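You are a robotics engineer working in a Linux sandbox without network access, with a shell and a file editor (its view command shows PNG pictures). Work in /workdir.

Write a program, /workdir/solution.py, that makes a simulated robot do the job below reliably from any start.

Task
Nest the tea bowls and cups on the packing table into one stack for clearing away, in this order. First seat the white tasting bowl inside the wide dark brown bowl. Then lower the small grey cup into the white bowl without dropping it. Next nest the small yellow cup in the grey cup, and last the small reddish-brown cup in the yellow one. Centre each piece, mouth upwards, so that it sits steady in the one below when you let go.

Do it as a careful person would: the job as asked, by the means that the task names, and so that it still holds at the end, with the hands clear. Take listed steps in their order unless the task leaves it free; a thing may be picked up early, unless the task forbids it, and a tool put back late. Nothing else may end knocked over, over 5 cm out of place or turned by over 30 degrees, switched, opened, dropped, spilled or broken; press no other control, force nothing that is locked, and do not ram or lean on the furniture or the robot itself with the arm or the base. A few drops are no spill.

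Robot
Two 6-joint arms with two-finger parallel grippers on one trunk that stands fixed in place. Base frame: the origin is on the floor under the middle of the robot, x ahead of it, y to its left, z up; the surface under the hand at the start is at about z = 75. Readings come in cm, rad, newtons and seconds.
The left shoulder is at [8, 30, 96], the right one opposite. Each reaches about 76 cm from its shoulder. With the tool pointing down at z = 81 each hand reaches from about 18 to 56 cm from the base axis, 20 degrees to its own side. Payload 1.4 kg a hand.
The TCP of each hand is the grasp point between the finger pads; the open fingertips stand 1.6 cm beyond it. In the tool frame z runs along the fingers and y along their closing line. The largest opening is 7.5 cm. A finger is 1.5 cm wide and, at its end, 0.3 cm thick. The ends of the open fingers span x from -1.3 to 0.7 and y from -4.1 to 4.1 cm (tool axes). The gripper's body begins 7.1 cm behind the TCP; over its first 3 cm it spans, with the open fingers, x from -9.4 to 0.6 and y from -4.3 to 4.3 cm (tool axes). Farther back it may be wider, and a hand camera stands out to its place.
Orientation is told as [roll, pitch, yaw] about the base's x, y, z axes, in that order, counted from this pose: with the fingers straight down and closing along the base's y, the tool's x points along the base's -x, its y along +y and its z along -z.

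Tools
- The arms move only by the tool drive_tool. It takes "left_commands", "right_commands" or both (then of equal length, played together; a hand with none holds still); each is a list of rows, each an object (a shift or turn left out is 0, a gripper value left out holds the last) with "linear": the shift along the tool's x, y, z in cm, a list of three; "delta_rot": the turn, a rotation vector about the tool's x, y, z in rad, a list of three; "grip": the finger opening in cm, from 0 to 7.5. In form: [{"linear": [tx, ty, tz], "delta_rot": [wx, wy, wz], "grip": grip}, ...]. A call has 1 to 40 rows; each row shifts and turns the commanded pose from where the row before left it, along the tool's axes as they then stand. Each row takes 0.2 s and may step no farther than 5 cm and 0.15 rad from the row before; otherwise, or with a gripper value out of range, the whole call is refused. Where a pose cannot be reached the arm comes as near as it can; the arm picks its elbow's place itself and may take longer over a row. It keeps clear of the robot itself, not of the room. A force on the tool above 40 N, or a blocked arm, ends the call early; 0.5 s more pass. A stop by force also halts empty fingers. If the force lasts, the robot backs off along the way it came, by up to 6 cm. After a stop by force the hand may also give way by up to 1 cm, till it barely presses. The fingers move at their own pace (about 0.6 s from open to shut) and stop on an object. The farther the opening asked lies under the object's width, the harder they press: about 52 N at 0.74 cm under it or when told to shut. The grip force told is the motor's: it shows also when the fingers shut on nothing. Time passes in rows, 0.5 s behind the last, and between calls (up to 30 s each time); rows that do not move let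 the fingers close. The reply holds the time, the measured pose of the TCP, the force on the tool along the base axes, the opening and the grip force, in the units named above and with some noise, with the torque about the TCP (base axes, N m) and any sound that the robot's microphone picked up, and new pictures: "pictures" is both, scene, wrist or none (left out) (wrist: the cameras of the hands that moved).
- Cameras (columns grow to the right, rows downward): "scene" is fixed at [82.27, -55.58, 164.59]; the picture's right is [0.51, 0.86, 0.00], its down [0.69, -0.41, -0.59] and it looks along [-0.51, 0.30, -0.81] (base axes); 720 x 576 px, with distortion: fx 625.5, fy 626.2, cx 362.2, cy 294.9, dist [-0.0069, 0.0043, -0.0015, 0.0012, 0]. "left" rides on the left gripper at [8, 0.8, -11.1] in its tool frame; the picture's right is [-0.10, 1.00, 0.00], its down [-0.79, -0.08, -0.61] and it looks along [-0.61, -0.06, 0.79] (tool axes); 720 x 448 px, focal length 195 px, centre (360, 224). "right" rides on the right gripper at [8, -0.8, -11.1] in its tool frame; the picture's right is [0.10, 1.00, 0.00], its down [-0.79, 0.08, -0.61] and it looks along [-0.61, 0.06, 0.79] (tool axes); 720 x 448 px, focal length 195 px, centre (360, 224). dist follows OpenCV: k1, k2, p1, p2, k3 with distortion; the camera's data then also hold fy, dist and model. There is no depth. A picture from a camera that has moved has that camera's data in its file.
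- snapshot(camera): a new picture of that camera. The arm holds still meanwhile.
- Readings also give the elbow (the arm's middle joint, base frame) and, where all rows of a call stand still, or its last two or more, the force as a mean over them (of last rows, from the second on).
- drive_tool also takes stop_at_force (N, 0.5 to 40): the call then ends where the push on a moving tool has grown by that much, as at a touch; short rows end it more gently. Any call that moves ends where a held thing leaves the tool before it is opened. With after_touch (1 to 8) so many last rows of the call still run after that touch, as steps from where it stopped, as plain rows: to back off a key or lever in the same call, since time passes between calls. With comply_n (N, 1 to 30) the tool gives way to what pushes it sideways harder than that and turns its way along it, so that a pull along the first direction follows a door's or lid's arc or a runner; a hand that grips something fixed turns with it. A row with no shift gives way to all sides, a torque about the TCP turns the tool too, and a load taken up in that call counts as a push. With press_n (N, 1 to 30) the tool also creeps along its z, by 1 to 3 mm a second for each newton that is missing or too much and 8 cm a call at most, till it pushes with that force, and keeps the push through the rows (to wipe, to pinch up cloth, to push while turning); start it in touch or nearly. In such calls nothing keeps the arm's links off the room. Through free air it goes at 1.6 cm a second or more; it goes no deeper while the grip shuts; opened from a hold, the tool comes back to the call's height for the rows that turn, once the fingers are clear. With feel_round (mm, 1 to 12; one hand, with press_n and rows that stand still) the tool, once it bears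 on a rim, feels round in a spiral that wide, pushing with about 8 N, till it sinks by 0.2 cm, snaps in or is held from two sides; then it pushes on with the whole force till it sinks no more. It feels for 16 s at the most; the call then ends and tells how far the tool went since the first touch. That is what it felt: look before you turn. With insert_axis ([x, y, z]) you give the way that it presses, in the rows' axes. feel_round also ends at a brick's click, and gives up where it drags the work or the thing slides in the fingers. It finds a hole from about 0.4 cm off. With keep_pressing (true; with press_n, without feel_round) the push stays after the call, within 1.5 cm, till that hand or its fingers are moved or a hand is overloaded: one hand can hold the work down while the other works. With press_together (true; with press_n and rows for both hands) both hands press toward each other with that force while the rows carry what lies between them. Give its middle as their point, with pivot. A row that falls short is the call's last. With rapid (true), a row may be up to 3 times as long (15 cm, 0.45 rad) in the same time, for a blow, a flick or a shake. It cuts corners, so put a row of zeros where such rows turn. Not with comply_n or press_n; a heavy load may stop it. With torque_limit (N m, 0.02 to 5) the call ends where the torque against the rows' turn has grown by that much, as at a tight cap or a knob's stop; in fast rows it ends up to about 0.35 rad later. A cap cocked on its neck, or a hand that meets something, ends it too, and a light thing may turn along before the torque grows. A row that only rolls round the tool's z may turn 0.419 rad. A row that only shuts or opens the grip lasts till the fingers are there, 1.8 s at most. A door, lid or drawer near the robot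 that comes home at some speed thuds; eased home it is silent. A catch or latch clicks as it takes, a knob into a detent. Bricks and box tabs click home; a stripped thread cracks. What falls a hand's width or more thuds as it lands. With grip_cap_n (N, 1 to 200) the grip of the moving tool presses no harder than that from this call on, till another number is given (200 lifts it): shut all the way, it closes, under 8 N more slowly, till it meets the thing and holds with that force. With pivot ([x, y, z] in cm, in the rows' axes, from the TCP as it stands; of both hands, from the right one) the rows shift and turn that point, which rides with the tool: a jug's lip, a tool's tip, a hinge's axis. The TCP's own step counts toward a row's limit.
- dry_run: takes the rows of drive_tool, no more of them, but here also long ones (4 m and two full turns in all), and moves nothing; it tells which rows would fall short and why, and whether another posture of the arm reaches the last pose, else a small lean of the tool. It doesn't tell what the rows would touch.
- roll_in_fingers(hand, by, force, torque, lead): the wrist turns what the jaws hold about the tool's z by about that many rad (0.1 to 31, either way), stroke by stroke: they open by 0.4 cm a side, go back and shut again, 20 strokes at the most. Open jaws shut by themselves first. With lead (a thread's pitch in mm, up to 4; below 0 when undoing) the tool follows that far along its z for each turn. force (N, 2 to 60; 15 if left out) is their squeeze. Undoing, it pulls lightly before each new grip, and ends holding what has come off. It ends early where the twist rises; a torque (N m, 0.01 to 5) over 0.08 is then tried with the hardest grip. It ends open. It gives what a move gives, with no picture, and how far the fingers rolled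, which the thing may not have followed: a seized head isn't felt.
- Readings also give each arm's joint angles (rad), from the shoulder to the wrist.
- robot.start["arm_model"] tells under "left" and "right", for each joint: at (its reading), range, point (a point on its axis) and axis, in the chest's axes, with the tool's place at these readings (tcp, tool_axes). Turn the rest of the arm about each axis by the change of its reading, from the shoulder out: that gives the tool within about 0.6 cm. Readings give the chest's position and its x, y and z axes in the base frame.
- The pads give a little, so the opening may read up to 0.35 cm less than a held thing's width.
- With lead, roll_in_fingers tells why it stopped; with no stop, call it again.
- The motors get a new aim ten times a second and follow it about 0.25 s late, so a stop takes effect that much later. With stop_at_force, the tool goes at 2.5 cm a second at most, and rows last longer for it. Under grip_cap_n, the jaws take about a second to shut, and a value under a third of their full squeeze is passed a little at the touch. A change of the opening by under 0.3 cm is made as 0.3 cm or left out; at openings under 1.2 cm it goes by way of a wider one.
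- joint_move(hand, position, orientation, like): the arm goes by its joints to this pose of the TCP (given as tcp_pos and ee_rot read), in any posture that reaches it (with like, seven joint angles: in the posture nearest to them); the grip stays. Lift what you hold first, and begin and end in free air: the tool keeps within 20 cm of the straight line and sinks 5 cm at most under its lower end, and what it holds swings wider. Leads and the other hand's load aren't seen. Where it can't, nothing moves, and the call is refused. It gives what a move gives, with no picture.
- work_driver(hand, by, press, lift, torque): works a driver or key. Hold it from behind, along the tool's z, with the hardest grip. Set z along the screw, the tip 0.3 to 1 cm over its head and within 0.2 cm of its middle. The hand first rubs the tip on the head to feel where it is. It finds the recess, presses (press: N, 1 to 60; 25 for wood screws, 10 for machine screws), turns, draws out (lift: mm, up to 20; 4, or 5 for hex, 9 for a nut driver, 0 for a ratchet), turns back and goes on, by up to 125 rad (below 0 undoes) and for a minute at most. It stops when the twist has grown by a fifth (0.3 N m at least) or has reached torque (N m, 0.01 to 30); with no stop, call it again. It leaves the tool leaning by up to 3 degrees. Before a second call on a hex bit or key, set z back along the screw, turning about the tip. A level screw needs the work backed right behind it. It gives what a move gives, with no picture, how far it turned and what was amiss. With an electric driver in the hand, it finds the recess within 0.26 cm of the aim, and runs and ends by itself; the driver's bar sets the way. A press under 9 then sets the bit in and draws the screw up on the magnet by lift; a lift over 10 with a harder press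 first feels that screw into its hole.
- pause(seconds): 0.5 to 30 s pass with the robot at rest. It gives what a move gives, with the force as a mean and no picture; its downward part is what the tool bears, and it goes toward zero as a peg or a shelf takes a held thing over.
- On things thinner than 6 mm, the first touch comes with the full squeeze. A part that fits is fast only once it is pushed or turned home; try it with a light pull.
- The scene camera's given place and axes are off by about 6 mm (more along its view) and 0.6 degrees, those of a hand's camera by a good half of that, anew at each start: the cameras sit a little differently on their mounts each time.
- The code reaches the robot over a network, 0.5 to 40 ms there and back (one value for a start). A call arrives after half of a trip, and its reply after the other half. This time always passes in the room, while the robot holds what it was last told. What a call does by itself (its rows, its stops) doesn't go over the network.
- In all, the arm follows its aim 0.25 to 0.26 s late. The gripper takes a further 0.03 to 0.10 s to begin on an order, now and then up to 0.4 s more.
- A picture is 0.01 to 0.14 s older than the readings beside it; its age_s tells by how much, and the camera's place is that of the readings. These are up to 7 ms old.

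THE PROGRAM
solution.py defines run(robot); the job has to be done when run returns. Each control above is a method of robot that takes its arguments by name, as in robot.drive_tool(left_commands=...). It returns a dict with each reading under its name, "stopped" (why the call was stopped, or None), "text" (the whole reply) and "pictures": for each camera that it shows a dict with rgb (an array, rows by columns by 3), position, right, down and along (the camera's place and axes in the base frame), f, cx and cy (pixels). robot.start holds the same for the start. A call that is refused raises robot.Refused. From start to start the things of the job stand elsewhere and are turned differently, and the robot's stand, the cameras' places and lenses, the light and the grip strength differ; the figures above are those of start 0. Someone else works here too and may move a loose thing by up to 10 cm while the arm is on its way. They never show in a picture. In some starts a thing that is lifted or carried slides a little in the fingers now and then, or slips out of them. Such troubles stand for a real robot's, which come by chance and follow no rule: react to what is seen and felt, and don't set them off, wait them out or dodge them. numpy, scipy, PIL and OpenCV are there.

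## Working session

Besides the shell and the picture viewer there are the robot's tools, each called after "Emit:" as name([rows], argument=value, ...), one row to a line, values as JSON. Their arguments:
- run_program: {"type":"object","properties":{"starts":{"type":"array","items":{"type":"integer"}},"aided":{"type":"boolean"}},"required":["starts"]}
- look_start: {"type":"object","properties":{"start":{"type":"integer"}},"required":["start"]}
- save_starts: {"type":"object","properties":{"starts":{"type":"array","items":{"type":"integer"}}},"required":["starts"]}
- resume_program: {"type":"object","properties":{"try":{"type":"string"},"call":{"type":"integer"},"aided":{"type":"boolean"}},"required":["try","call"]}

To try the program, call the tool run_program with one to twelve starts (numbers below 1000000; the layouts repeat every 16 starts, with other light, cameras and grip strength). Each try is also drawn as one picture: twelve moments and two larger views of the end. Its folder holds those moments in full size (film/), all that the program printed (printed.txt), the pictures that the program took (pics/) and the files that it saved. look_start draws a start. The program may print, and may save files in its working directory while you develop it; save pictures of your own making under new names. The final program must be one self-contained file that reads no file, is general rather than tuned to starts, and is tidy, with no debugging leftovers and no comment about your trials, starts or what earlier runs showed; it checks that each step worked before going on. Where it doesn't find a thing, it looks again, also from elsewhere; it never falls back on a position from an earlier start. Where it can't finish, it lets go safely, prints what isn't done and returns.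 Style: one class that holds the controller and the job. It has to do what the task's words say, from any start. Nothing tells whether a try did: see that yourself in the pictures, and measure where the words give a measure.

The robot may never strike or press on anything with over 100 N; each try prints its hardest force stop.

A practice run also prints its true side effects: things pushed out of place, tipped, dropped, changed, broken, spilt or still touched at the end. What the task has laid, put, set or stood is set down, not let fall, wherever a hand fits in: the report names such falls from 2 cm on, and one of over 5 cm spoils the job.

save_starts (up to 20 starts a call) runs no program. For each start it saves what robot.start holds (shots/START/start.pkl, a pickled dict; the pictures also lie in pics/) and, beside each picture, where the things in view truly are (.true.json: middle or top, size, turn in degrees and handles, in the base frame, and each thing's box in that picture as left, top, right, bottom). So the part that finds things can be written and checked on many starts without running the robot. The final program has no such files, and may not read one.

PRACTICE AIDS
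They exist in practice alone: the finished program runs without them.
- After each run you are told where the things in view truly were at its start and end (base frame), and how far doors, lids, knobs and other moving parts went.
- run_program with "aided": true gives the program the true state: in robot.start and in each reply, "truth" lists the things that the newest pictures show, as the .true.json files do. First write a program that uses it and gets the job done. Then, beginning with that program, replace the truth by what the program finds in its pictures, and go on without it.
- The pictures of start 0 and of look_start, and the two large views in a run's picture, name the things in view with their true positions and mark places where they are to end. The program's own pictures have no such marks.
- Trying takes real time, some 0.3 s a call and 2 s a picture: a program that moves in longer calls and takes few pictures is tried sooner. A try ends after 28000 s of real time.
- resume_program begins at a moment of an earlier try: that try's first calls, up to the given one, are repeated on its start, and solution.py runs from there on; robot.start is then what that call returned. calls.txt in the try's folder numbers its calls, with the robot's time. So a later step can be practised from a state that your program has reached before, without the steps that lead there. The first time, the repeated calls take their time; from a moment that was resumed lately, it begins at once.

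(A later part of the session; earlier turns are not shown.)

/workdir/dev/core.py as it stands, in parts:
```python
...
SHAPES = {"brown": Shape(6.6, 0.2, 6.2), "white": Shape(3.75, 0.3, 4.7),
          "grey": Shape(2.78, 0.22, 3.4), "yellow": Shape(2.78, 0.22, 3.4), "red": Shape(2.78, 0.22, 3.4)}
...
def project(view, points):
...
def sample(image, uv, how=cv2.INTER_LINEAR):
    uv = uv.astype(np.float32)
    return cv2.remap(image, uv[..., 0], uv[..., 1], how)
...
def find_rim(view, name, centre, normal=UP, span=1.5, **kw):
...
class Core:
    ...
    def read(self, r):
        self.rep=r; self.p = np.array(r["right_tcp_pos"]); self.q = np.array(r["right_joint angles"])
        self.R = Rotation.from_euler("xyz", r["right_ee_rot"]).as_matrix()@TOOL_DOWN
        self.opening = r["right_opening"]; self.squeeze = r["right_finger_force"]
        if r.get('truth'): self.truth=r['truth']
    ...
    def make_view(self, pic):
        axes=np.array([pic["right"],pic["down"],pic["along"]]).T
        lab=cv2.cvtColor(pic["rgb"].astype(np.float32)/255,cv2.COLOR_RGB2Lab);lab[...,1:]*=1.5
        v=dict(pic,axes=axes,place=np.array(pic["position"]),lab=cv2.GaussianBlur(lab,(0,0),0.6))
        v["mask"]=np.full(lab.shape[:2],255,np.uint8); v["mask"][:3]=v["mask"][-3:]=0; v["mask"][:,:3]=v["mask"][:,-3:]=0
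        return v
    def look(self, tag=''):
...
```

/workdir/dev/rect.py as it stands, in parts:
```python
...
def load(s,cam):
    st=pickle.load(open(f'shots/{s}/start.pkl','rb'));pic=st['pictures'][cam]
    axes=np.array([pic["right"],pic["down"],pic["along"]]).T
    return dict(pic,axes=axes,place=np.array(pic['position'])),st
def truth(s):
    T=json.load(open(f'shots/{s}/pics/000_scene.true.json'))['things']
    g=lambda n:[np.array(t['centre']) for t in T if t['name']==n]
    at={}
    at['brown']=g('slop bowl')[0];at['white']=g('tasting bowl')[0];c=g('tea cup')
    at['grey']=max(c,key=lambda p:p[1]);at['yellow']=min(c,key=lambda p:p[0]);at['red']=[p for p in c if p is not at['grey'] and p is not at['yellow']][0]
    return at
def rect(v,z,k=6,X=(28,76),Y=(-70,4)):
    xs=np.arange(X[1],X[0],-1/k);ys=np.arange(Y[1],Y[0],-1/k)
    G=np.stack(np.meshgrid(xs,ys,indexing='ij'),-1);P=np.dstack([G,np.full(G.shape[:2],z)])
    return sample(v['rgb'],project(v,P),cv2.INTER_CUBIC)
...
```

```bash
cd /workdir; cat > dev/det.py <<'EOF'
import sys,pickle,json,types,time
sys.path.insert(0,'dev')
from rect import *
CELL=.2
def plan(view,z,box=(26,74,-74,6)):
    xs=np.arange(box[0],box[1],CELL);ys=np.arange(box[2],box[3],CELL)
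    P=np.stack(np.meshgrid(xs,ys,[z],indexing='ij'),-1)[:,:,0];uv=project(view,P)
    return P,sample(view['tone'],uv),sample(view['mask'],uv)>250
def tone(view):
    l=np.log(cv2.GaussianBlur(view['rgb'].astype(np.float32),(0,0),.6)+8)
    view['tone']=np.dstack([l.mean(2),l[...,0]-l[...,1],l[...,2]-l[...,1]])
    P,t,ok=plan(view,75,(36,70,-62,-4));t=t[ok];lo,hi=np.percentile(t[:,0],[45,85])
    view['table']=np.median(t[(t[:,0]>=lo)&(t[:,0]<=hi)],0);view['tone']-=view['table']
def views(s):
    st=pickle.load(open(f'shots/{s}/start.pkl','rb'));c=Core(types.SimpleNamespace(start=st))
    sc=c.make_view(st['pictures']['scene']);tone(sc)
    c.robot.snapshot=lambda camera:st
    w=c.look();tone(w)
    return sc,w
def colours(view,name,c):
    sh=SHAPES[name];th=np.arange(48)*np.pi/24;out=np.c_[np.cos(th),np.sin(th),0*th];res=[]
    for rr in ([sh.radius],sh.radius*np.array([.45,.6,.75])):
        uv=project(view,c+np.array(rr)[:,None,None]*out);ok=sample(view['mask'],uv)>250
        res.append(np.median(sample(view['tone'],uv)[ok],0))
    return np.concatenate(res)
if __name__=='__main__':
    D={n:[] for n in SHAPES};fits={}
    for s in range(60):
        T=truth(s)
        for k,v in enumerate(views(s)):
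            for n,sh in SHAPES.items():
                c=np.r_[T[n][:2],75+sh.height-sh.lip]
                f=find_rim(v,n,c,span=2 if k==0 else 2.6,s_z=.3,s_n=.03)
                fits[s,k,n]=(f['centre'],f['q'],f['seen'],f['centre']-c)
                if f['q']>.5 and f['seen']>.6: D[n].append(np.r_[k,colours(v,n,f['centre']),f['q'],f['seen'],f['centre']-c])
    pickle.dump((D,fits),open('tmp/D.pkl','wb'))
    for n in D:
        d=np.array(D[n])
        for k in (0,1):
            e=d[d[:,0]==k,1:];print(n,k,len(e));print('  ',np.percentile(e,[2,50,98],axis=0))
EOF
time python3 dev/det.py
```

```text
brown 0 57
   [[-1.17  0.15 -0.06 -1.3   0.15 -0.05  0.59  0.71 -1.2  -1.47 -0.6 ]
 [-1.02  0.19 -0.03 -1.09  0.19 -0.    0.75  0.74  0.46  0.06  0.71]
 [-0.86  0.22  0.01 -0.93  0.23  0.04  0.86  0.75  2.2   1.87  0.89]]
brown 1 30
   [[-1.09  0.09 -0.09 -1.    0.15  0.01  0.78  0.61 -2.88 -1.2  -0.77]
 [-0.94  0.18 -0.04 -0.93  0.17  0.02  0.9   0.67 -0.87 -0.07 -0.18]
 [-0.56  0.26 -0.   -0.87  0.24  0.04  0.99  0.77  0.87  1.01  0.46]]
white 0 60
   [[ 0.2  -0.13  0.1  -0.28 -0.06  0.08  0.82  1.06 -2.08 -1.49 -0.85]
 [ 0.28 -0.08  0.14 -0.2  -0.05  0.1   0.9   1.08 -0.32 -0.07 -0.61]
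 [ 0.38 -0.06  0.17 -0.13 -0.04  0.11  0.94  1.09  1.58  1.47  0.49]]
white 1 54
   [[ 0.09 -0.14  0.1  -0.35 -0.06  0.08  0.81  0.61 -1.71 -1.32 -1.06]
 [ 0.23 -0.08  0.15 -0.21 -0.05  0.11  0.96  1.07 -0.72  0.09 -0.33]
 [ 0.34 -0.03  0.18 -0.12  0.01  0.13  0.99  1.08  2.92  1.53  0.55]]
grey 0 60
   [[-0.03 -0.11  0.14 -0.66 -0.13  0.17  0.81  1.07 -1.78 -1.59 -0.81]
 [ 0.06 -0.1   0.17 -0.51 -0.12  0.19  0.91  1.08 -0.2  -0.15 -0.56]
 [ 0.11 -0.08  0.19 -0.4  -0.11  0.2   0.99  1.1   1.39  1.42  0.04]]
grey 1 23
   [[-0.62 -0.1   0.09 -1.03 -0.13  0.12  0.53  0.68 -2.62 -3.21 -1.01]
 [-0.1  -0.07  0.16 -0.54 -0.11  0.2   0.73  1.08 -0.32 -0.12 -0.87]
 [-0.01 -0.01  0.18 -0.41 -0.02  0.21  0.9   1.09  2.78  1.52  0.33]]
yellow 0 60
   [[-0.08 -0.07 -0.05 -0.64 -0.04 -0.13  0.65  1.06 -2.25 -2.32 -0.9 ]
 [ 0.01 -0.05 -0.03 -0.44 -0.03 -0.1   0.78  1.08 -0.32 -0.26 -0.77]
 [ 0.18 -0.02  0.02 -0.34 -0.02 -0.07  0.96  1.1   1.63  1.89  0.32]]
yellow 1 49
   [[-0.05 -0.09 -0.02 -0.46 -0.05 -0.1   0.65  0.69 -2.84 -2.07 -1.35]
 [ 0.1  -0.05  0.01 -0.34 -0.04 -0.07  0.86  1.08 -0.65  0.06 -0.79]
 [ 0.2  -0.02  0.05 -0.26  0.   -0.06  0.99  1.09  1.23  1.49  0.29]]
red 0 60
   [[-0.59  0.28 -0.04 -1.44  0.34 -0.16  0.91  1.07 -1.77 -1.56 -0.84]
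 [-0.52  0.32 -0.01 -1.29  0.5  -0.11  0.95  1.08  0.1  -0.16  0.12]
 [-0.45  0.34  0.   -1.03  0.53  0.02  0.98  1.16  1.71  1.54  0.85]]
red 1 30
   [[-0.83  0.2  -0.04 -1.46  0.49 -0.16  0.65  0.62 -2.81 -2.08 -1.12]
 [-0.61  0.3  -0.02 -1.33  0.52 -0.12  0.87  1.07 -0.33 -0.02 -0.83]
 [-0.47  0.36 -0.01 -1.23  0.59 -0.07  0.99  1.08  0.94  1.4   0.18]]
real	1m16.694s
user	1m16.250s
sys	0m0.377s
```

```bash
cd /workdir; cat > dev/main.py <<'EOF'
"""Nests the tea bowls and cups into one stack with the right arm.

Every piece is held from inside: the fingers enter its mouth and spread against the wall, so
nothing has to fit between it and its neighbours or the piece that it goes into. The pieces are
found by their glaze and their round rims, and the hand camera measures them at each approach.
Lengths are in cm, angles in rad.
"""
from types import SimpleNamespace

import cv2
import numpy as np
from scipy.optimize import minimize
from scipy.spatial.transform import Rotation

UP = np.array([0.0, 0.0, 1.0])
TOOL_DOWN = np.diag([-1.0, 1.0, -1.0])
FINGERTIPS = np.array([-0.05, 0.0, 1.6])    # middle between the fingertips, tool frame
TABLE_Z = 75.0
CLEAR_Z = 84.3                              # what travels stays above the tea things
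WORK_MIDDLE, WORK_SPAN = np.array([50.0, -32.0]), 40.0
GRIP_LEAN = np.radians(17)                  # at this lean the wedge-shaped fingers stand upright
MAX_LEAN = np.radians(36)

# radius, lip: of the rim's centre line and of the rim's own section. seat: how far the foot comes
# to lie below the rim's centre line of the piece beneath. enter, holds, spread: finger openings.
# Tones are log brightness, log red/green and log blue/green, less those of the table.
CUP = dict(radius=2.78, lip=0.22, height=3.4, foot=1.9, depth=1.35, enter=2.4, holds=(3.2, 4.6),
           spread=5.2)
PIECES = {
    "brown": SimpleNamespace(label="brown bowl", radius=6.6, lip=0.2, height=6.2, foot=4.0,
                             lip_tone=(-1.0, 0.19, -0.03), inner_tone=(-1.0, 0.18, 0.01)),
    "white": SimpleNamespace(label="white bowl", radius=3.75, lip=0.3, height=4.7, foot=2.6,
                             depth=1.6, enter=4.0, holds=(4.7, 6.4), spread=7.0, seat=5.1,
                             lip_tone=(0.25, -0.08, 0.145), inner_tone=(-0.2, -0.05, 0.105)),
    "grey": SimpleNamespace(label="grey cup", seat=3.85, **CUP,
                            lip_tone=(0.0, -0.09, 0.165), inner_tone=(-0.52, -0.115, 0.195)),
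    "yellow": SimpleNamespace(label="yellow cup", seat=1.25, **CUP,
                              lip_tone=(0.05, -0.05, -0.01), inner_tone=(-0.4, -0.035, -0.085)),
    "red": SimpleNamespace(label="reddish-brown cup", seat=1.25, **CUP,
                           lip_tone=(-0.55, 0.31, -0.015), inner_tone=(-1.3, 0.5, -0.115)),
}
ORDER = ["brown", "white", "grey", "yellow", "red"]

# Sections of a finger: distance from its tip, front edge, back edge, thickness.
FINGER = [(0.0, 0.53, -0.62, 0.27), (2.5, 0.73, -2.6, 0.55), (6.0, 1.0, -5.5, 2.0),
          (6.1, 1.0, -9.5, 2.4), (9.0, 1.0, -9.5, 2.4)]


def turn(vector):
    return cv2.Rodrigues(np.asarray(vector, float))[0]


def turn_of(matrix):
    return Rotation.from_matrix(matrix).as_rotvec()


def unit(vectors):
    return vectors / np.linalg.norm(vectors, axis=-1, keepdims=True)


def tilt(normal):
    return np.arccos(np.clip(normal[2], -1, 1))


def apart(a, b):
    """Level distance between two points."""
    return np.linalg.norm((a - b)[:2])


def spokes(normal, count):
    """Unit vectors all round an axis."""
    first = unit(np.cross([0, 1.0, 0], normal))
    angle = np.arange(count) * 2 * np.pi / count
    return np.outer(np.cos(angle), first) + np.outer(np.sin(angle), np.cross(normal, first))


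def project(view, points):
    local = (points - view.place) @ view.axes
    depth = np.maximum(local[..., 2], 0.5)
    x, y = local[..., 0] / depth, local[..., 1] / depth
    if view.dist is not None:
        k1, k2, p1, p2, k3 = view.dist
        r2 = np.minimum(x * x + y * y, 1.0)
        gain = 1 + r2 * (k1 + r2 * (k2 + r2 * k3))
        x, y = (x * gain + 2 * p1 * x * y + p2 * (r2 + 2 * x * x),
                y * gain + p1 * (r2 + 2 * y * y) + 2 * p2 * x * y)
    return np.stack([x, y], -1) * view.focal + view.middle


def sample(image, pixels, how=cv2.INTER_LINEAR):
    pixels = pixels.astype(np.float32)
    return cv2.remap(image, pixels[..., 0], pixels[..., 1], how)


class Nester:
    # ------------------------------------------------------------------ pictures

    def make_view(self, picture, place=None, axes=None):
        """A picture with its camera, its colours and a mask of the usable pixels."""
        rgb = picture["rgb"].astype(np.float32)
        lab = cv2.cvtColor(rgb / 255, cv2.COLOR_RGB2Lab) * np.float32([1, 1.5, 1.5])
        log = np.log(cv2.GaussianBlur(rgb, (0, 0), 0.6) + 8)
        mask = np.zeros(rgb.shape[:2], np.uint8)
        mask[3:-3, 3:-3] = 255
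        return SimpleNamespace(
            place=np.array(picture["position"]) if place is None else place,
            axes=self.camera_axes(picture) if axes is None else axes,
            focal=np.array([picture["f"], picture.get("fy", picture["f"])]),
            middle=np.array([picture["cx"], picture["cy"]]), dist=picture.get("dist"),
            lab=cv2.GaussianBlur(lab, (0, 0), 0.6), mask=mask, rgb=rgb,
            tone=np.dstack([log.mean(2), log[..., 0] - log[..., 1], log[..., 2] - log[..., 1]]))

    @staticmethod
    def camera_axes(picture):
        return np.array([picture["right"], picture["down"], picture["along"]]).T

    @staticmethod
    def hide(view, points):
        """Takes the outline of a convex body out of the usable pixels."""
        pixels = np.clip(project(view, points), -3000, 3000).round().astype(np.int32)
        hull = cv2.convexHull(pixels)
        cv2.fillConvexPoly(view.mask, hull, 0)
        cv2.polylines(view.mask, [hull], True, 0, 5)

    @staticmethod
    def balance(view):
        """Makes the tones relative to the table's, which takes out light and colour cast."""
        x, y = np.meshgrid(np.arange(-15, 15, 0.5), np.arange(-30, 30, 0.5))
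        pixels = project(view, np.dstack([x, y, 0 * x]) + np.r_[WORK_MIDDLE, TABLE_Z])
        tones = sample(view.tone, pixels)[sample(view.mask, pixels) > 250]
        if len(tones) > 50:
            tones = tones[tones[:, 0] >= np.percentile(tones[:, 0], 40)]
            tones = tones[tones[:, 2] <= np.percentile(tones[:, 2], 75)]
            view.tone -= np.median(tones, 0)

    def scene_view(self, picture):
        view = self.make_view(picture)
        self.balance(view)
        return view

    def hand_view(self, picture):
        """A hand camera's view, with its true mounting and the arm's sag allowed for."""
        tool = Rotation.from_matrix(self.camera_axes(picture) @ self.mount_axes.T).as_matrix()
        tcp = picture["position"] - tool @ self.mount_told
        tool = self.sag_at(tcp) @ tool
        view = self.make_view(picture, tcp + tool @ self.mount, tool @ self.mount_axes)
        view.tcp, view.tool = tcp, tool
        bodies = [[[x, y, z] for x in (0.7, -9.5) for y in (-5.5, 5.5) for z in (-6.8, -14)]]
        for side in (-1, 1):
            for sections in zip(FINGER, FINGER[1:]):
                bodies.append([[x, side * (self.opening / 2 + y), FINGERTIPS[2] - u]
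                               for u, front, back, thick in sections
                               for x in (front, back) for y in (0, thick)])
        for body in bodies:
            self.hide(view, tcp + np.array(body) @ tool.T)
        self.balance(view)
        return view

    def snapshot(self, camera):
        return self.robot.snapshot(camera=camera)["pictures"][camera]

    def look(self):
        return self.hand_view(self.snapshot("right"))

    def calibrate(self, pictures):
        """Finds where the hand camera sits from the dark fingers' outline in these pictures."""
        bright = np.max([picture["rgb"].max(2) for picture in pictures], 0).astype(np.float32)
        bright = cv2.GaussianBlur(bright, (0, 0), 0.6)
        camera = self.make_view(pictures[0], self.mount_told, self.mount_axes)
        u = np.linspace(0.4, 2.4, 12)
        front, back, thick = (np.interp(u, np.array(FINGER)[:, 0], column)
                              for column in np.array(FINGER).T[1:])
        half, tip = self.opening / 2, FINGERTIPS[2]
        points, outward = [], []
        for side in (-1, 1):
            inside = project(camera, np.array([0, side * (half + 0.1), 0.2]))
            end = [[FINGER[0][1], side * (half + y), tip] for y in np.linspace(0.08, 0.19, 4)]
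            for edge in (np.c_[front, side * (half + thick), tip - u],
                         np.c_[back, np.full(len(u), side * half), tip - u], np.array(end)):
                pixels = project(camera, edge)
                across = unit(pixels[-1] - pixels[0])[::-1] * [1, -1]
                points += list(edge)
                outward += [across * np.sign(across @ (pixels.mean(0) - inside))] * len(edge)
        points, outward = np.array(points), np.array(outward)

        def cost(shift, width):
            pixels = project(camera, points - self.mount_axes @ shift)
            pairs = np.stack([pixels - width * outward, pixels + width * outward], 1)
            return -np.diff(sample(bright, pairs, cv2.INTER_CUBIC)).mean() / 150

        steps = np.arange(-1, 1.01, 0.1)
        shift = min((np.array([a, b, c]) for a in steps for b in steps for c in steps[::5]),
                    key=lambda s: cost(s, 2))
        for width in (1.5, 0.7):
            simplex = shift + np.vstack([np.zeros(3), np.diag([0.05, 0.05, 0.2])])
            shift = minimize(cost, shift, args=(width,), method="Nelder-Mead",
                             options=dict(initial_simplex=simplex, xatol=0.003, fatol=1e-4)).x
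        self.mount = self.mount_told + self.mount_axes @ shift

    # ------------------------------------------------------------------ rims

    @staticmethod
    def tone_error(tones, wanted):
        wanted = np.array(wanted)
        spread = np.array([0.2, 0.04, 0.04]) + 0.13 * abs(wanted)
        return (((tones - wanted) / spread) ** 2).sum(-1)

    def candidates(self, view, name, centre, normal, span):
        """Places in the rim's plane where a ring of the piece's colours shows, best first."""
        piece, cell = PIECES[name], 0.15
        reach = int((piece.radius + 1.2) / cell)
        steps = np.arange(-int(span / cell) - reach, int(span / cell) + reach + 1) * cell
        first, second = spokes(normal, 4)[:2]
        plane = centre + steps[:, None, None] * first + steps[None, :, None] * second
        pixels = project(view, plane)
        seen = (sample(view.mask, pixels) > 250).astype(np.float32)
        tones = sample(view.tone, pixels)
        lip, inner = (np.exp(-self.tone_error(tones, wanted) / 2).astype(np.float32)
                      for wanted in (piece.lip_tone, piece.inner_tone))
        distance = cell * np.hypot(*np.mgrid[-reach:reach + 1, -reach:reach + 1])

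        def ring(image, near, far):
            kernel = ((distance >= near) & (distance <= far)).astype(np.float32)
            kernel /= kernel.sum()
            return (cv2.filter2D(image * seen, -1, kernel)
                    / np.maximum(cv2.filter2D(seen, -1, kernel), 0.6))

        r = piece.radius
        score = (ring(lip, r - 0.2, r + 0.2) + ring(inner, 0.55 * r, r - 0.5)
                 - 0.5 * ring(lip, r + 0.5, r + 0.9))
        if name != "brown":
            score += 0.5 * (ring(tones[..., 0], r - 0.15, r + 0.15)
                            - ring(tones[..., 0], r - 0.75, r - 0.45))
        score, plane = (a[reach:-reach, reach:-reach] for a in (score, plane))
        peaks = (score == cv2.dilate(score, np.ones((9, 9), np.uint8))) & (score > 0.3)
        return plane[peaks][np.argsort(-score[peaks])[:3]]

    @staticmethod
    def lip_outline(view, piece, centre, normal):
        """Pixels of a rim's outer edge, then of its inner edge, and how far each lies at the back."""
        out = spokes(normal, 90)
        line = centre + piece.radius * out
        ray = unit(line - view.place)
        across = unit(np.cross(np.cross(normal, out), ray))
        across *= piece.lip * np.sign((across * out).sum(1))[:, None]
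        backward = np.arctan2((ray * out).sum(1), -ray @ normal)
        return project(view, np.vstack([line + across, line - across])), backward

    def fit_rim(self, view, name, centre, normal, height_doubt, tilt_doubt):
        """Fits a rim's place and axis to the outer edge at its back and the inner one in front."""
        piece, state = PIECES[name], np.zeros(5)
        prior = np.diag(1 / np.array([2, 2, height_doubt, tilt_doubt, tilt_doubt]) ** 2)

        def pose(x):
            return centre + x[:3], turn([x[3], x[4], 0]) @ normal

        for width in (5, 4, 3, 2.5, 2, 2):
            pixels, backward = self.lip_outline(view, piece, *pose(state))
            count = len(backward)
            loops = pixels.reshape(2, count, 2)
            along = unit((np.roll(loops, -1, 1) - np.roll(loops, 1, 1)).reshape(-1, 2))
            out = along[:, ::-1] * [1, -1]
            out *= np.sign(((pixels - pixels.mean(0)) * out).sum(1))[:, None]
            steps = np.arange(-width - 1, width + 1.01, 0.25)
            line = pixels[:, None] + steps[:, None] * out[:, None]
            profile = np.mean([sample(view.lab, line + k * along[:, None], cv2.INTER_CUBIC)
                               for k in (-1.2, 0, 1.2)], 0)
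            change, steps = profile[:, 4:] - profile[:, :-4], steps[3:-3]
            edge = np.linalg.norm(change, axis=2)
            if name == "brown":
                use = np.r_[backward > 0, 0.5 * (backward < -0.15)]
            else:
                edge[count:] = np.maximum(change[count:, :, 0], 0)
                use = np.r_[np.where(backward > -0.2, 1, 0.15), backward < -0.15]
            whole = use.sum()
            use = use * (sample(view.mask, pixels[:, None])[:, 0] > 250)
            peak = (edge[:, 1:-1] >= edge[:, :-2]) & (edge[:, 1:-1] > edge[:, 2:])
            best = np.argmax(np.sqrt(edge[:, 1:-1]) * peak * np.exp(-0.72 * (steps / width) ** 2), 1)
            rows = np.arange(2 * count)
            a, b, c = (edge[rows, best + k] for k in range(3))
            offset = steps[best] + 0.125 * np.clip((c - a) / np.maximum(2 * b - a - c, 1e-6), -1, 1)
            weight = use * peak[rows, best] * np.tanh(b / 4) ** 2
            slope = np.array([
                ((self.lip_outline(view, piece, *pose(state + 1e-3 * d))[0] - pixels) * out).sum(1)
                for d in np.eye(5)]).T / 1e-3
            step = np.zeros(5)
            for scale in width / np.array([2, 3, 5, 5]):
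                robust = weight / (1 + ((offset - slope @ step) / scale) ** 2) ** 2 / 0.6 ** 2
                step = np.linalg.solve(slope.T @ (slope * robust[:, None]) + prior,
                                       slope.T @ (robust * offset) - prior @ state)
            state += step
        centre, normal = pose(state)
        agreeing = (weight * (abs(offset - slope @ step) < 0.7)).sum()
        return SimpleNamespace(centre=centre, normal=normal, seen=use.sum() / whole,
                               match=agreeing / max(use.sum(), 1))

    def glaze_error(self, view, name, rim):
        """How unlike the piece's own the colours on and inside a rim are."""
        piece, error = PIECES[name], 0.0
        for shares, wanted in (([1.0], piece.lip_tone), ([0.55, 0.65, 0.75], piece.inner_tone)):
            rings = piece.radius * np.array(shares)[:, None, None] * spokes(rim.normal, 48)
            pixels = project(view, rim.centre + rings)
            seen = sample(view.mask, pixels) > 250
            if seen.sum() < 6:
                return np.inf
            error += self.tone_error(np.median(sample(view.tone, pixels)[seen], 0), wanted)
        return error

    def detect(self, view, name, centre, span, normal=UP, height_doubt=0.5, tilt_doubt=0.03):
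        """The piece's rim within span of centre, or None."""
        rims = []
        for height in (0, -height_doubt, height_doubt):
            for place in self.candidates(view, name, centre + height * normal, normal, span):
                rim = self.fit_rim(view, name, place, normal, height_doubt, tilt_doubt)
                rim.glaze = self.glaze_error(view, name, rim)
                rims.append(rim)
        self.last_rims = rims
        rims = [rim for rim in rims if rim.match > 0.55 and rim.seen > 0.3 and rim.glaze < 6]
        return max(rims, key=lambda rim: rim.match * rim.seen ** 0.5 - 0.02 * rim.glaze, default=None)
EOF
cat > dev/tdet.py <<'EOF'
import sys,pickle,json,types,time
sys.path.insert(0,'dev')
import rect
from main import *
np.set_printoptions(precision=2,suppress=True,linewidth=200)
D,fits=pickle.load(open('tmp/D.pkl','rb'))
n=Nester();out=[]
for s in range(int(sys.argv[1]),int(sys.argv[2])):
    st=pickle.load(open(f'shots/{s}/start.pkl','rb'));T=rect.truth(s)
    for name,pc in PIECES.items():
        v=n.scene_view(st['pictures']['scene']);z=75+pc.height-pc.lip;c=np.r_[T[name][:2],z]
        t=time.time();r=n.detect(v,name,np.r_[WORK_MIDDLE,z],WORK_SPAN);t=time.time()-t
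        if r is None or apart(r.centre,c)>2.8: print(s,name,'MISS',r,[(x.centre-c,round(x.match,2),round(x.glaze,1)) for x in n.last_rims]);continue
        n.hide(v,np.vstack([r.centre+(pc.radius+.5)*spokes(UP,20),r.centre-UP*pc.height+pc.radius*spokes(UP,20)]))
        f=n.detect(v,name,np.r_[WORK_MIDDLE,z],WORK_SPAN)
        if f: print(s,name,'FALSE',f.centre,round(f.match,2),round(f.seen,2),round(f.glaze,1),'true',round(r.match,2),round(r.glaze,1))
        out.append((name,r.match,r.glaze,t))
for name in PIECES: print(name,np.percentile([o[1:] for o in out if o[0]==name],[0,50,100],axis=0).T.tolist())
EOF
export OMP_NUM_THREADS=1; (python3 dev/tdet.py 0 30 > tmp/o1 & python3 dev/tdet.py 30 60 > tmp/o2; wait); cat tmp/o1 tmp/o2
```

```text
5 yellow MISS namespace(centre=array([ 37.4 , -54.17,  77.92]), normal=array([-0.03, -0.04,  1.  ]), seen=np.float64(1.0), match=np.float64(0.9018949115024787), glaze=np.float64(0.07176327841156793)) [(array([-3.12, -3.01, -0.38]), np.float64(0.89), np.float64(0.1)), (array([-3.  , -2.87, -0.26]), np.float64(0.9), np.float64(0.1)), (array([-1.93, -4.44, -0.01]), np.float64(0.24), np.float64(3.7)), (array([-3.56, -3.48, -0.81]), np.float64(0.89), np.float64(0.1)), (array([-3.42, -3.36, -0.7 ]), np.float64(0.9), np.float64(0.1)), (array([-2.47, -4.99, -0.51]), np.float64(0.25), np.float64(3.3)), (array([-2.66, -2.5 ,  0.07]), np.float64(0.89), np.float64(0.1)), (array([-2.37, -2.32,  0.28]), np.float64(0.79), np.float64(0.1)), (array([-1.38, -3.91,  0.48]), np.float64(0.25), np.float64(3.7))]
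5 red MISS namespace(centre=array([ 50.34, -48.16,  78.18]), normal=array([0.01, 0.03, 1.  ]), seen=np.float64(1.0), match=np.float64(0.9561774018220603), glaze=np.float64(0.169103156744139)) [(array([-2.07, -2.09,  0.36]), np.float64(0.95), np.float64(0.2)), (array([ 1.56,  0.91, -0.08]), np.float64(0.3), np.float64(38.7)), (array([-2.36, -2.46,  0.  ]), np.float64(0.96), np.float64(0.2)), (array([ 0.44,  0.16, -0.49]), np.float64(0.28), np.float64(24.2)), (array([-1.79, -1.75,  0.69]), np.float64(0.95), np.float64(0.1)), (array([1.94, 1.37, 0.39]), np.float64(0.29), np.float64(38.7))]
13 brown MISS namespace(centre=array([ 41.44, -34.05,  81.37]), normal=array([-0.01, -0.  ,  1.  ]), seen=np.float64(1.0), match=np.float64(0.8466980688105848), glaze=np.float64(2.0143781375967973)) [(array([2.1 , 1.82, 0.04]), np.float64(0.84), np.float64(1.9)), (array([ 4.71,  3.82, -0.01]), np.float64(0.29), np.float64(5.3)), (array([ 0.12,  0.43, -0.01]), np.float64(0.15), np.float64(11.3)), (array([ 1.81,  1.52, -0.36]), np.float64(0.83), np.float64(1.8)), (array([ 4.34,  3.5 , -0.48]), np.float64(0.28), np.float64(5.2)), (array([-0.26,  0.04, -0.53]), np.float64(0.17), np.float64(11.6)), (array([2.34, 2.05, 0.37]), np.float64(0.85), np.float64(2.0)), (array([5.13, 4.18, 0.5 ]), np.float64(0.28), np.float64(5.6)), (array([-0.23,  2.94,  0.53]), np.float64(0.19), np.float64(2.0))]
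22 brown MISS None [(array([1.55, 0.77, 0.2 ]), np.float64(0.22), np.float64(0.8)), (array([ 1.55, -0.94, -0.04]), np.float64(0.12), np.float64(0.3)), (array([ 0.92, -2.35, -0.01]), np.float64(0.12), np.float64(1.7)), (array([ 1.02,  0.6 , -0.28]), np.float64(0.18), np.float64(0.7)), (array([ 1.05, -1.12, -0.48]), np.float64(0.12), np.float64(0.3)), (array([ 0.29, -2.53, -0.52]), np.float64(0.11), np.float64(1.5)), (array([2.15, 0.97, 0.83]), np.float64(0.24), np.float64(0.7)), (array([ 2.11, -0.74,  0.42]), np.float64(0.11), np.float64(0.2)), (array([-0.46, -2.71,  0.56]), np.float64(0.18), np.float64(3.7))]
brown [[0.6112051252553712, 0.7560352054146577, 0.8598287038448202], [0.17147088755566628, 1.436066595301913, 5.020361770084636], [0.8241913318634033, 0.9697998762130737, 1.4399230480194092]]
white [[0.7873480922438927, 0.908994404469804, 0.9420505472008014], [0.0795417027574567, 0.19182491829130927, 1.6114957081698158], [0.8157639503479004, 0.9417105913162231, 1.331131935119629]]
grey [[0.8054452334708501, 0.9182374069264879, 0.989033816153543], [0.014251633939023385, 0.227648866887107, 0.7041619386070058], [0.907149076461792, 1.0489060878753662, 1.4409334659576416]]
yellow [[0.6871818645876281, 0.77601311560788, 0.9646471888666207], [0.10999412131656987, 0.5530416123729152, 5.15133359236115], [0.878803014755249, 1.0582468509674072, 1.4328842163085938]]
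red [[0.9196737233239718, 0.9504604848697015, 0.9867217193606446], [0.08609291470987804, 0.3361440733633149, 3.561577081192943], [0.8607099056243896, 0.9622809886932373, 1.404442310333252]]
33 brown MISS namespace(centre=array([ 42.91, -35.09,  80.27]), normal=array([-0.  , -0.01,  1.  ]), seen=np.float64(1.0), match=np.float64(0.7844033529135314), glaze=np.float64(3.223949885610515)) [(array([ 2.44,  2.53, -0.15]), np.float64(0.77), np.float64(3.6)), (array([6.88, 1.28, 0.05]), np.float64(0.15), np.float64(2.2)), (array([5.42, 3.56, 0.35]), np.float64(0.3), np.float64(1.8)), (array([ 1.61,  2.31, -0.73]), np.float64(0.78), np.float64(3.2)), (array([ 6.24,  1.01, -0.49]), np.float64(0.14), np.float64(2.2)), (array([ 5.26,  3.64, -0.4 ]), np.float64(0.13), np.float64(1.8)), (array([3.1 , 2.73, 0.33]), np.float64(0.71), np.float64(3.8)), (array([7.77, 1.62, 0.56]), np.float64(0.14), np.float64(2.6)), (array([5.94, 3.72, 0.74]), np.float64(0.31), np.float64(1.9))]
33 yellow MISS namespace(centre=array([ 44.21, -47.66,  77.37]), normal=array([-0.09, -0.04,  1.  ]), seen=np.float64(1.0), match=np.float64(0.642391786913015), glaze=np.float64(0.9265503348971089)) [(array([ 2.27,  3.05, -0.3 ]), np.float64(0.64), np.float64(0.9)), (array([3.51, 3.6 , 0.21]), np.float64(0.5), np.float64(6.8)), (array([43.2 , 13.88,  0.01]), np.float64(0.09), np.float64(5.7)), (array([ 1.61,  2.74, -0.81]), np.float64(0.64), np.float64(0.9)), (array([ 3.36,  3.37, -0.5 ]), np.float64(0.21), np.float64(11.0)), (array([ 2.08,  0.6 , -0.49]), np.float64(0.27), np.float64(4.2)), (array([2.94, 3.38, 0.21]), np.float64(0.61), np.float64(1.1)), (array([4.18, 3.88, 0.71]), np.float64(0.52), np.float64(6.7)), (array([43.62, 14.13,  0.52]), np.float64(0.08), np.float64(5.7))]
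34 grey FALSE [ 52.08 -15.94  78.66] 0.56 1.0 3.7 true 0.87 0.7
38 grey FALSE [ 51.47 -16.01  78.74] 0.55 1.0 3.6 true 0.87 0.5
40 yellow MISS namespace(centre=array([ 42.74, -53.51,  77.24]), normal=array([-0.03, -0.06,  1.  ]), seen=np.float64(1.0), match=np.float64(0.8108217875735391), glaze=np.float64(1.6673154401966221)) [(array([-0.66, -2.43, -0.46]), np.float64(0.78), np.float64(1.6)), (array([ 2.41, -3.8 ,  0.03]), np.float64(0.14), np.float64(4.3)), (array([ 2.85, 47.16,  0.01]), np.float64(0.2), np.float64(4.8)), (array([-1.06, -3.01, -0.94]), np.float64(0.81), np.float64(1.7)), (array([ 2.06, -4.39, -0.47]), np.float64(0.14), np.float64(4.1)), (array([ 2.04, 47.16, -0.5 ]), np.float64(0.16), np.float64(4.9)), (array([-0.25, -1.81,  0.05]), np.float64(0.73), np.float64(1.6)), (array([ 2.84, -3.19,  0.53]), np.float64(0.14), np.float64(4.3)), (array([ 3.24, 47.46,  0.5 ]), np.float64(0.18), np.float64(4.8))]
45 white FALSE [ 23.07 -38.42  79.41] 0.57 1.0 5.0 true 0.85 0.5
brown [[0.5884512173765488, 0.7579886254337099, 0.8740327705362047], [0.07878319096817693, 1.357940929366574, 4.874833266946119], [0.8587098121643066, 0.9453940391540527, 1.5250489711761475]]
white [[0.839083379828838, 0.9002879639253121, 0.9464629306158887], [0.045821669861211375, 0.30391869994601706, 1.314676048890987], [0.7854275703430176, 0.8660058975219727, 1.340543508529663]]
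grey [[0.8013895960921413, 0.9032652598375227, 0.9932531100211555], [0.046883995567199334, 0.28865184097852353, 0.9193775895670949], [0.8766179084777832, 0.9780445098876953, 1.443455696105957]]
yellow [[0.6746730698465934, 0.7907141140862908, 0.9892181877058124], [0.06325791422653874, 0.643344573866255, 2.4104754282259386], [0.8911705017089844, 1.0042797327041626, 1.522944450378418]]
red [[0.8259826853940366, 0.9485857480207196, 0.9943384367408176], [0.0782347101279569, 0.6010015576176451, 5.205366724912122], [0.8564856052398682, 1.0223520994186401, 1.3862857818603516]]
```

```bash
cd /workdir; python3 - <<'EOF'
import re
s=open('dev/main.py').read()
old=s[s.index("        distance = cell * np.hypot(*np.mgrid"):s.index("        score, plane = (a[reach:-reach")]
new='''        around = cell * np.mgrid[-reach:reach + 1, -reach:reach + 1]
        distance = np.hypot(*around)
        away = unit(np.array([first, second]) @ (centre - view.place))
        at_back = np.tensordot(away, around, 1) > -0.2 * distance

        def ring(image, near, far, part=True):
            kernel = ((distance >= near) & (distance <= far) & part).astype(np.float32)
            kernel /= kernel.sum()
            return (cv2.filter2D(image * seen, -1, kernel)
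                    / np.maximum(cv2.filter2D(seen, -1, kernel), 0.6))

        r = piece.radius
        score = (ring(lip, r - 0.2, r + 0.2) + ring(inner, 0.55 * r, r - 0.5)
                 - ring(lip, r + 0.4, r + 0.8, at_back))
        if name != "brown":
            score += 0.5 * (ring(tones[..., 0], r - 0.15, r + 0.15)
                            - ring(tones[..., 0], r - 0.75, r - 0.45))
'''
s=s.replace(old,new)
old=s[s.index("    def detect("):]
new='''    def detect(self, view, name, centre, span, normal=UP, height_doubt=0.5, tilt_doubt=0.03):
        """The piece's rim within about span of centre, or None."""
        regions = [(centre, span)]
        if span > 2:
            regions = [(place, 2) for place in self.candidates(view, name, centre, normal, span)]
        rims = []
        for middle, width in regions:
            ray = middle - view.place
            for height in (0, -height_doubt, height_doubt):
                shifted = middle + height * ray / min(ray @ normal, -0.3 * np.linalg.norm(ray))
                for place in self.candidates(view, name, shifted, normal, width)[:2]:
                    rim = self.fit_rim(view, name, place, normal, height_doubt, tilt_doubt)
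                    rim.glaze = self.glaze_error(view, name, rim)
                    rim.quality = rim.match - 0.03 * rim.glaze
                    rims.append(rim)
        self.last_rims = rims
        return max((rim for rim in rims if rim.quality > 0.48 and rim.seen > 0.3),
                   key=lambda rim: rim.quality * rim.seen ** 0.5, default=None)
'''
s=s.replace(old,new)
open('dev/main.py','w').write(s)
EOF
sed -i 's/apart(r.centre,c)>2.8/apart(r.centre,c)>4.5/' dev/tdet.py
cat > dev/tw.py <<'EOF'
import sys,pickle,time
sys.path.insert(0,'dev')
from main import *
np.set_printoptions(precision=2,suppress=True,linewidth=200)
n=Nester()
log=pickle.load(open('runs/006_start0/log.pkl','rb'))
for tag,v,T,q,op in log:
    w=n.make_view(v,v['place'],v['axes']);w.mask=v['mask'].copy();t0=w.tone[100,100].copy();n.balance(w)
    print(tag,'table',t0-w.tone[100,100])
    for t in T or []:
        if t['name'] not in('slop bowl','tasting bowl','tea cup'):continue
        for name in {'slop bowl':['brown'],'tasting bowl':['white'],'tea cup':['grey','yellow','red']}[t['name']]:
            if name not in tag and name!='brown':continue
            pc=PIECES[name];c=np.array(t['centre'])+UP*(pc.height/2-pc.lip)
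            if name!='brown' and apart(c,v['tcp'])>4: continue
            r=n.detect(w,name,c,1.5)
            if r: print('     ',name,r.centre-c,np.degrees(r.normal[:2]),f'm={r.match:.2f} seen={r.seen:.2f} g={r.glaze:.1f}')
            else: print('     ',name,'NONE',c,[(round(x.match,2),round(x.seen,2),round(x.glaze,1)) for x in n.last_rims][:3])
EOF
export OMP_NUM_THREADS=1; (python3 dev/tdet.py 0 60 > tmp/o1 & python3 dev/tw.py > tmp/o2; wait); cut -c1-400 tmp/o1; sed 's/np.float64//g' tmp/o2
```

```text
34 grey FALSE [ 50.74 -14.81  77.34] 0.62 1.0 3.9 true 0.87 0.7
brown [[0.5889443046491565, 0.7597573816688474, 0.8739707334212554], [0.08121463956175057, 1.4214773419554372, 5.063966881239762], [0.5053491592407227, 0.6968263387680054, 1.0575251579284668]]
white [[0.7770919867016486, 0.9027246885456102, 0.9464629306158887], [0.045768062486620034, 0.21407440877697315, 1.6138859253885607], [0.4837837219238281, 0.6294101476669312, 1.0434684753417969]]
grey [[0.8015085600773779, 0.9075368241868091, 0.9933124203234909], [0.017190660078590398, 0.23814155262754055, 0.915945950435586], [0.4905259609222412, 0.6250580549240112, 0.9805002212524414]]
yellow [[0.6418963165772624, 0.7976287341322981, 0.9890332449946486], [0.06905864242836286, 0.6498948707518193, 5.124384526547451], [0.573401689529419, 0.6410696506500244, 1.031684398651123]]
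red [[0.8453030823986368, 0.9498022696259117, 0.9942890640762115], [0.07946978712521169, 0.43970113272960926, 5.2073157086366715], [0.33672070503234863, 0.5902624130249023, 0.8614799976348877]]
cal table [ 5.31  0.05 -0.18]
      brown [0.44 0.8  0.16] [0.38 2.45] m=0.80 seen=1.00 g=1.0
cal table [ 5.28  0.06 -0.19]
      brown [ 0.42 -0.05  0.04] [0.78 0.62] m=0.83 seen=1.00 g=1.3
survey brown table [ 5.32  0.06 -0.19]
      brown [ 0.02 -0.47  0.01] [0.64 0.7 ] m=0.84 seen=1.00 g=1.0
survey brown table [ 5.31  0.06 -0.19]
      brown [ 0.17 -0.35  0.02] [0.07 0.04] m=0.83 seen=1.00 g=0.9
survey brown table [ 5.4   0.05 -0.19]
      brown [ 0.19 -0.33  0.03] [ 0.04 -0.06] m=0.84 seen=1.00 g=1.3
hi white table [ 5.35  0.06 -0.2 ]
      white [ 0.14  0.64 -0.05] [-0.67 -1.15] m=0.93 seen=1.00 g=1.0
      brown NONE [ 42.4 -41.3  81. ] []
hover white table [ 5.3   0.06 -0.21]
      white [0.03 0.61 0.1 ] [-0.26 -0.66] m=0.80 seen=0.84 g=1.3
      brown NONE [ 42.4 -41.3  81. ] []
in white table [ 5.33  0.07 -0.22]
      white [ 0.02  0.57 -0.02] [ 0.02 -0.05] m=0.78 seen=0.74 g=3.8
      brown NONE [ 42.4 -41.3  81. ] []
grip white table [ 5.27  0.07 -0.22]
      white [-0.06  0.64 -0.08] [ 0.11 -0.4 ] m=0.77 seen=0.61 g=3.2
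      brown NONE [ 42.4 -41.3  81. ] []
lift white table [ 5.32  0.07 -0.21]
      white [0.11 0.65 0.06] [-1.05 -0.73] m=0.86 seen=0.59 g=2.8
      brown NONE [ 42.4 -41.3  81. ] []
lift white table [ 5.36  0.06 -0.2 ]
      white [0.08 0.44 0.18] [-0.89  0.05] m=0.89 seen=0.61 g=3.1
      brown NONE [ 42.4 -41.3  81. ] []
above white table [ 5.19  0.04 -0.16]
      white [ 0.02 -0.11  0.08] [-2.96  0.02] m=0.89 seen=0.66 g=3.2
      brown [ 0.08 -0.08  0.2 ] [0.23 0.45] m=0.70 seen=1.00 g=4.3
down white table [ 5.07  0.04 -0.16]
      white [-0.07 -0.    0.07] [-3.38 -0.69] m=0.78 seen=0.68 g=3.5
      brown [ 1.28  0.59 -0.19] [2.1  0.54] m=0.68 seen=0.67 g=3.8
after white table [ 5.23  0.04 -0.16]
      white [ 0.2  -0.22  0.07] [-0.19  0.03] m=0.80 seen=0.95 g=1.1
      brown [ 0.06 -0.15  0.16] [0.34 0.46] m=0.75 seen=1.00 g=4.2
hi grey table [ 5.23  0.06 -0.16]
      brown NONE [ 41.1 -30.7  81. ] []
      grey [0.24 0.44 0.1 ] [-0.99 -0.36] m=0.84 seen=1.00 g=0.3
hover grey table [ 5.07  0.06 -0.16]
      brown NONE [ 41.1 -30.7  81. ] []
      grey [0.29 0.39 0.25] [-0.52 -0.25] m=0.80 seen=0.85 g=0.3
in grey table [ 5.04  0.05 -0.14]
      brown NONE [ 41.1 -30.7  81. ] []
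      grey [ 0.87  0.23 -0.1 ] [-0.66 -0.23] m=0.69 seen=0.51 g=4.6
grip grey table [ 5.12  0.05 -0.14]
      brown NONE [ 41.1 -30.7  81. ] []
      grey [0.36 0.24 0.11] [-0.94  0.67] m=0.74 seen=0.46 g=6.1
lift grey table [ 5.12  0.06 -0.16]
      brown NONE [ 41.1 -30.7  81. ] []
      grey [0.12 0.2  0.27] [-0.55  0.92] m=0.84 seen=0.48 g=2.9
lift grey table [ 5.21  0.06 -0.18]
      brown NONE [ 41.1 -30.7  81. ] []
      grey [0.3  0.25 0.19] [-1.46  0.82] m=0.82 seen=0.49 g=6.6
above grey table [ 5.21  0.05 -0.16]
      brown [ 0.14 -0.11  0.11] [0.6  0.22] m=0.73 seen=0.82 g=2.8
      grey [ 0.11 -0.15  0.09] [-0.5  -0.07] m=0.92 seen=0.50 g=4.9
down grey table [ 5.    0.06 -0.17]
      brown [ 0.46 -0.09  0.07] [ 0.68 -0.02] m=0.72 seen=0.68 g=3.3
      grey [ 0.09 -0.24  0.16] [-2.03  1.13] m=0.88 seen=0.50 g=4.0
after grey table [ 5.37  0.04 -0.16]
      brown [ 0.22 -0.11  0.17] [0.67 0.24] m=0.79 seen=0.74 g=3.1
      grey [ 0.23 -0.15  0.17] [-0.13  0.25] m=0.85 seen=1.00 g=0.2
hi yellow table [ 5.32  0.06 -0.17]
      brown NONE [ 41.1 -30.7  81. ] []
      yellow [ 0.14 -0.55 -0.02] [-0.57 -0.3 ] m=0.91 seen=1.00 g=1.2
hover yellow table [ 5.33  0.06 -0.17]
      brown NONE [ 41.1 -30.7  81. ] []
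      yellow [ 0.07 -0.56  0.06] [-0.67  0.32] m=0.82 seen=0.84 g=1.0
in yellow table [ 5.32  0.06 -0.17]
      brown NONE [ 41.1 -30.7  81. ] []
      yellow [ 0.05 -0.47  0.2 ] [-0.1   0.26] m=0.82 seen=0.75 g=3.0
grip yellow table [ 5.29  0.05 -0.17]
      brown NONE [ 41.1 -30.7  81. ] []
      yellow [ 0.16 -0.55  0.11] [ 1.6  -0.32] m=0.79 seen=0.53 g=3.3
lift yellow table [ 5.28  0.06 -0.18]
      brown NONE [ 41.1 -30.7  81. ] []
      yellow [ 0.11 -0.58  0.18] [ 2.08 -1.34] m=0.86 seen=0.54 g=3.1
lift yellow table [ 5.34  0.06 -0.18]
      brown NONE [ 41.1 -30.7  81. ] []
      yellow [ 0.33 -0.55  0.  ] [ 2.07 -0.51] m=0.76 seen=0.54 g=3.8
above yellow table [ 5.36  0.05 -0.17]
      brown [ 0.04 -0.19  0.13] [0.28 0.4 ] m=0.76 seen=0.84 g=2.8
      yellow NONE [ 43.3  -41.4   78.68] []
      yellow [ 0.58 -0.31 -0.15] [ 0.35 -1.61] m=0.88 seen=0.53 g=2.9
down yellow table [ 5.32  0.05 -0.17]
      brown [ 0.74  0.04 -0.2 ] [ 1.72 -0.4 ] m=0.74 seen=0.77 g=2.4
      yellow NONE [ 43.2  -41.2   78.78] [((0.46), (0.81), (23.5)), ((0.67), (0.56), (7.6)), ((0.44), (0.81), (23.3))]
      yellow [ 0.53 -0.18 -0.38] [-0.88 -0.96] m=0.87 seen=0.55 g=3.2
after yellow table [ 5.3   0.05 -0.17]
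      brown [ 0.09 -0.29  0.2 ] [0.3  0.26] m=0.78 seen=0.80 g=2.7
      yellow [ 0.42 -0.4   1.46] [ 1.66 -0.7 ] m=0.68 seen=1.00 g=0.9
      yellow [ 0.15 -0.38  0.11] [-1.33  0.  ] m=0.87 seen=0.96 g=1.0
hi red table [ 5.31  0.07 -0.18]
      brown NONE [ 41.1 -30.7  81. ] []
      red [ 0.27 -0.03  0.05] [-0.91  0.47] m=0.97 seen=1.00 g=0.3
hover red table [ 5.27  0.07 -0.19]
      brown NONE [ 41.1 -30.7  81. ] []
      red [ 0.3  -0.17  0.14] [-0.5   0.66] m=0.88 seen=0.85 g=0.6
in red table [ 5.3   0.07 -0.19]
      brown NONE [ 41.1 -30.7  81. ] []
      red [ 0.28 -0.18  0.15] [-0.34  0.09] m=0.96 seen=0.69 g=2.0
grip red table [ 5.22  0.07 -0.19]
      brown NONE [ 41.1 -30.7  81. ] []
      red [ 0.3  -0.23  0.09] [-0.49  1.04] m=0.96 seen=0.53 g=2.3
lift red table [ 5.33  0.07 -0.19]
      brown NONE [ 41.1 -30.7  81. ] []
      red [ 0.33 -0.14  0.15] [-0.17  1.  ] m=0.96 seen=0.52 g=2.0
lift red table [ 5.3   0.07 -0.18]
      brown NONE [ 41.1 -30.7  81. ] []
      red [ 0.29 -0.27  0.13] [-0.93  1.21] m=0.95 seen=0.53 g=2.0
above red table [ 5.23  0.05 -0.17]
      brown [ 0.03 -0.32  0.17] [0.18 0.24] m=0.80 seen=0.89 g=3.0
      red NONE [ 43.2  -41.2   78.68] []
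      red NONE [ 43.2  -41.2   80.58] [((0.15), (0.96), (4.0)), ((0.17), (0.99), (4.1)), ((0.16), (0.95), (5.3))]
      red [ 0.25 -0.32 -0.01] [-0.4   0.99] m=0.95 seen=0.53 g=2.8
down red table [ 5.28  0.05 -0.17]
      brown [-0.03 -0.32  0.07] [0.17 0.22] m=0.77 seen=0.77 g=3.2
      red NONE [ 43.2  -41.3   78.68] [((0.47), (0.84), (13.5)), ((0.41), (0.86), (4.7)), ((0.53), (0.86), (18.7))]
      red NONE [ 43.3  -41.3   80.58] [((0.21), (0.76), (5.5)), ((0.12), (0.74), (6.4)), ((0.21), (0.75), (5.7))]
      red [ 0.15 -0.35 -0.07] [-1.05  1.17] m=0.95 seen=0.54 g=2.7
after red table [ 5.32  0.06 -0.17]
      brown [ 0.05 -0.32  0.21] [0.19 0.25] m=0.79 seen=0.88 g=2.4
      red NONE [ 43.2  -41.3   78.68] []
      red [ 0.56 -0.52  1.5 ] [1.21 3.24] m=0.71 seen=0.95 g=2.0
      red [ 0.21 -0.36  0.09] [-1.41  1.51] m=0.94 seen=0.88 g=0.7
```

```bash
cd /workdir; python3 - <<'EOF'
import pickle,cv2,numpy as np
log=pickle.load(open('runs/006_start0/log.pkl','rb'))
ims=[]
for tag,v,T,q,op in log:
    if tag in('above white','in grey','above grey','above yellow','above red','after red'):
        im=cv2.resize(v['rgb'][130:380,210:510,::-1],None,fx=2,fy=2,interpolation=cv2.INTER_CUBIC);cv2.putText(im,tag,(5,25),0,.8,(255,0,255),2);ims.append(im)
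cv2.imwrite('tmp/a.png',np.vstack([np.hstack(ims[:3]),np.hstack(ims[3:])]))
EOF
```

```text
(no output)
```

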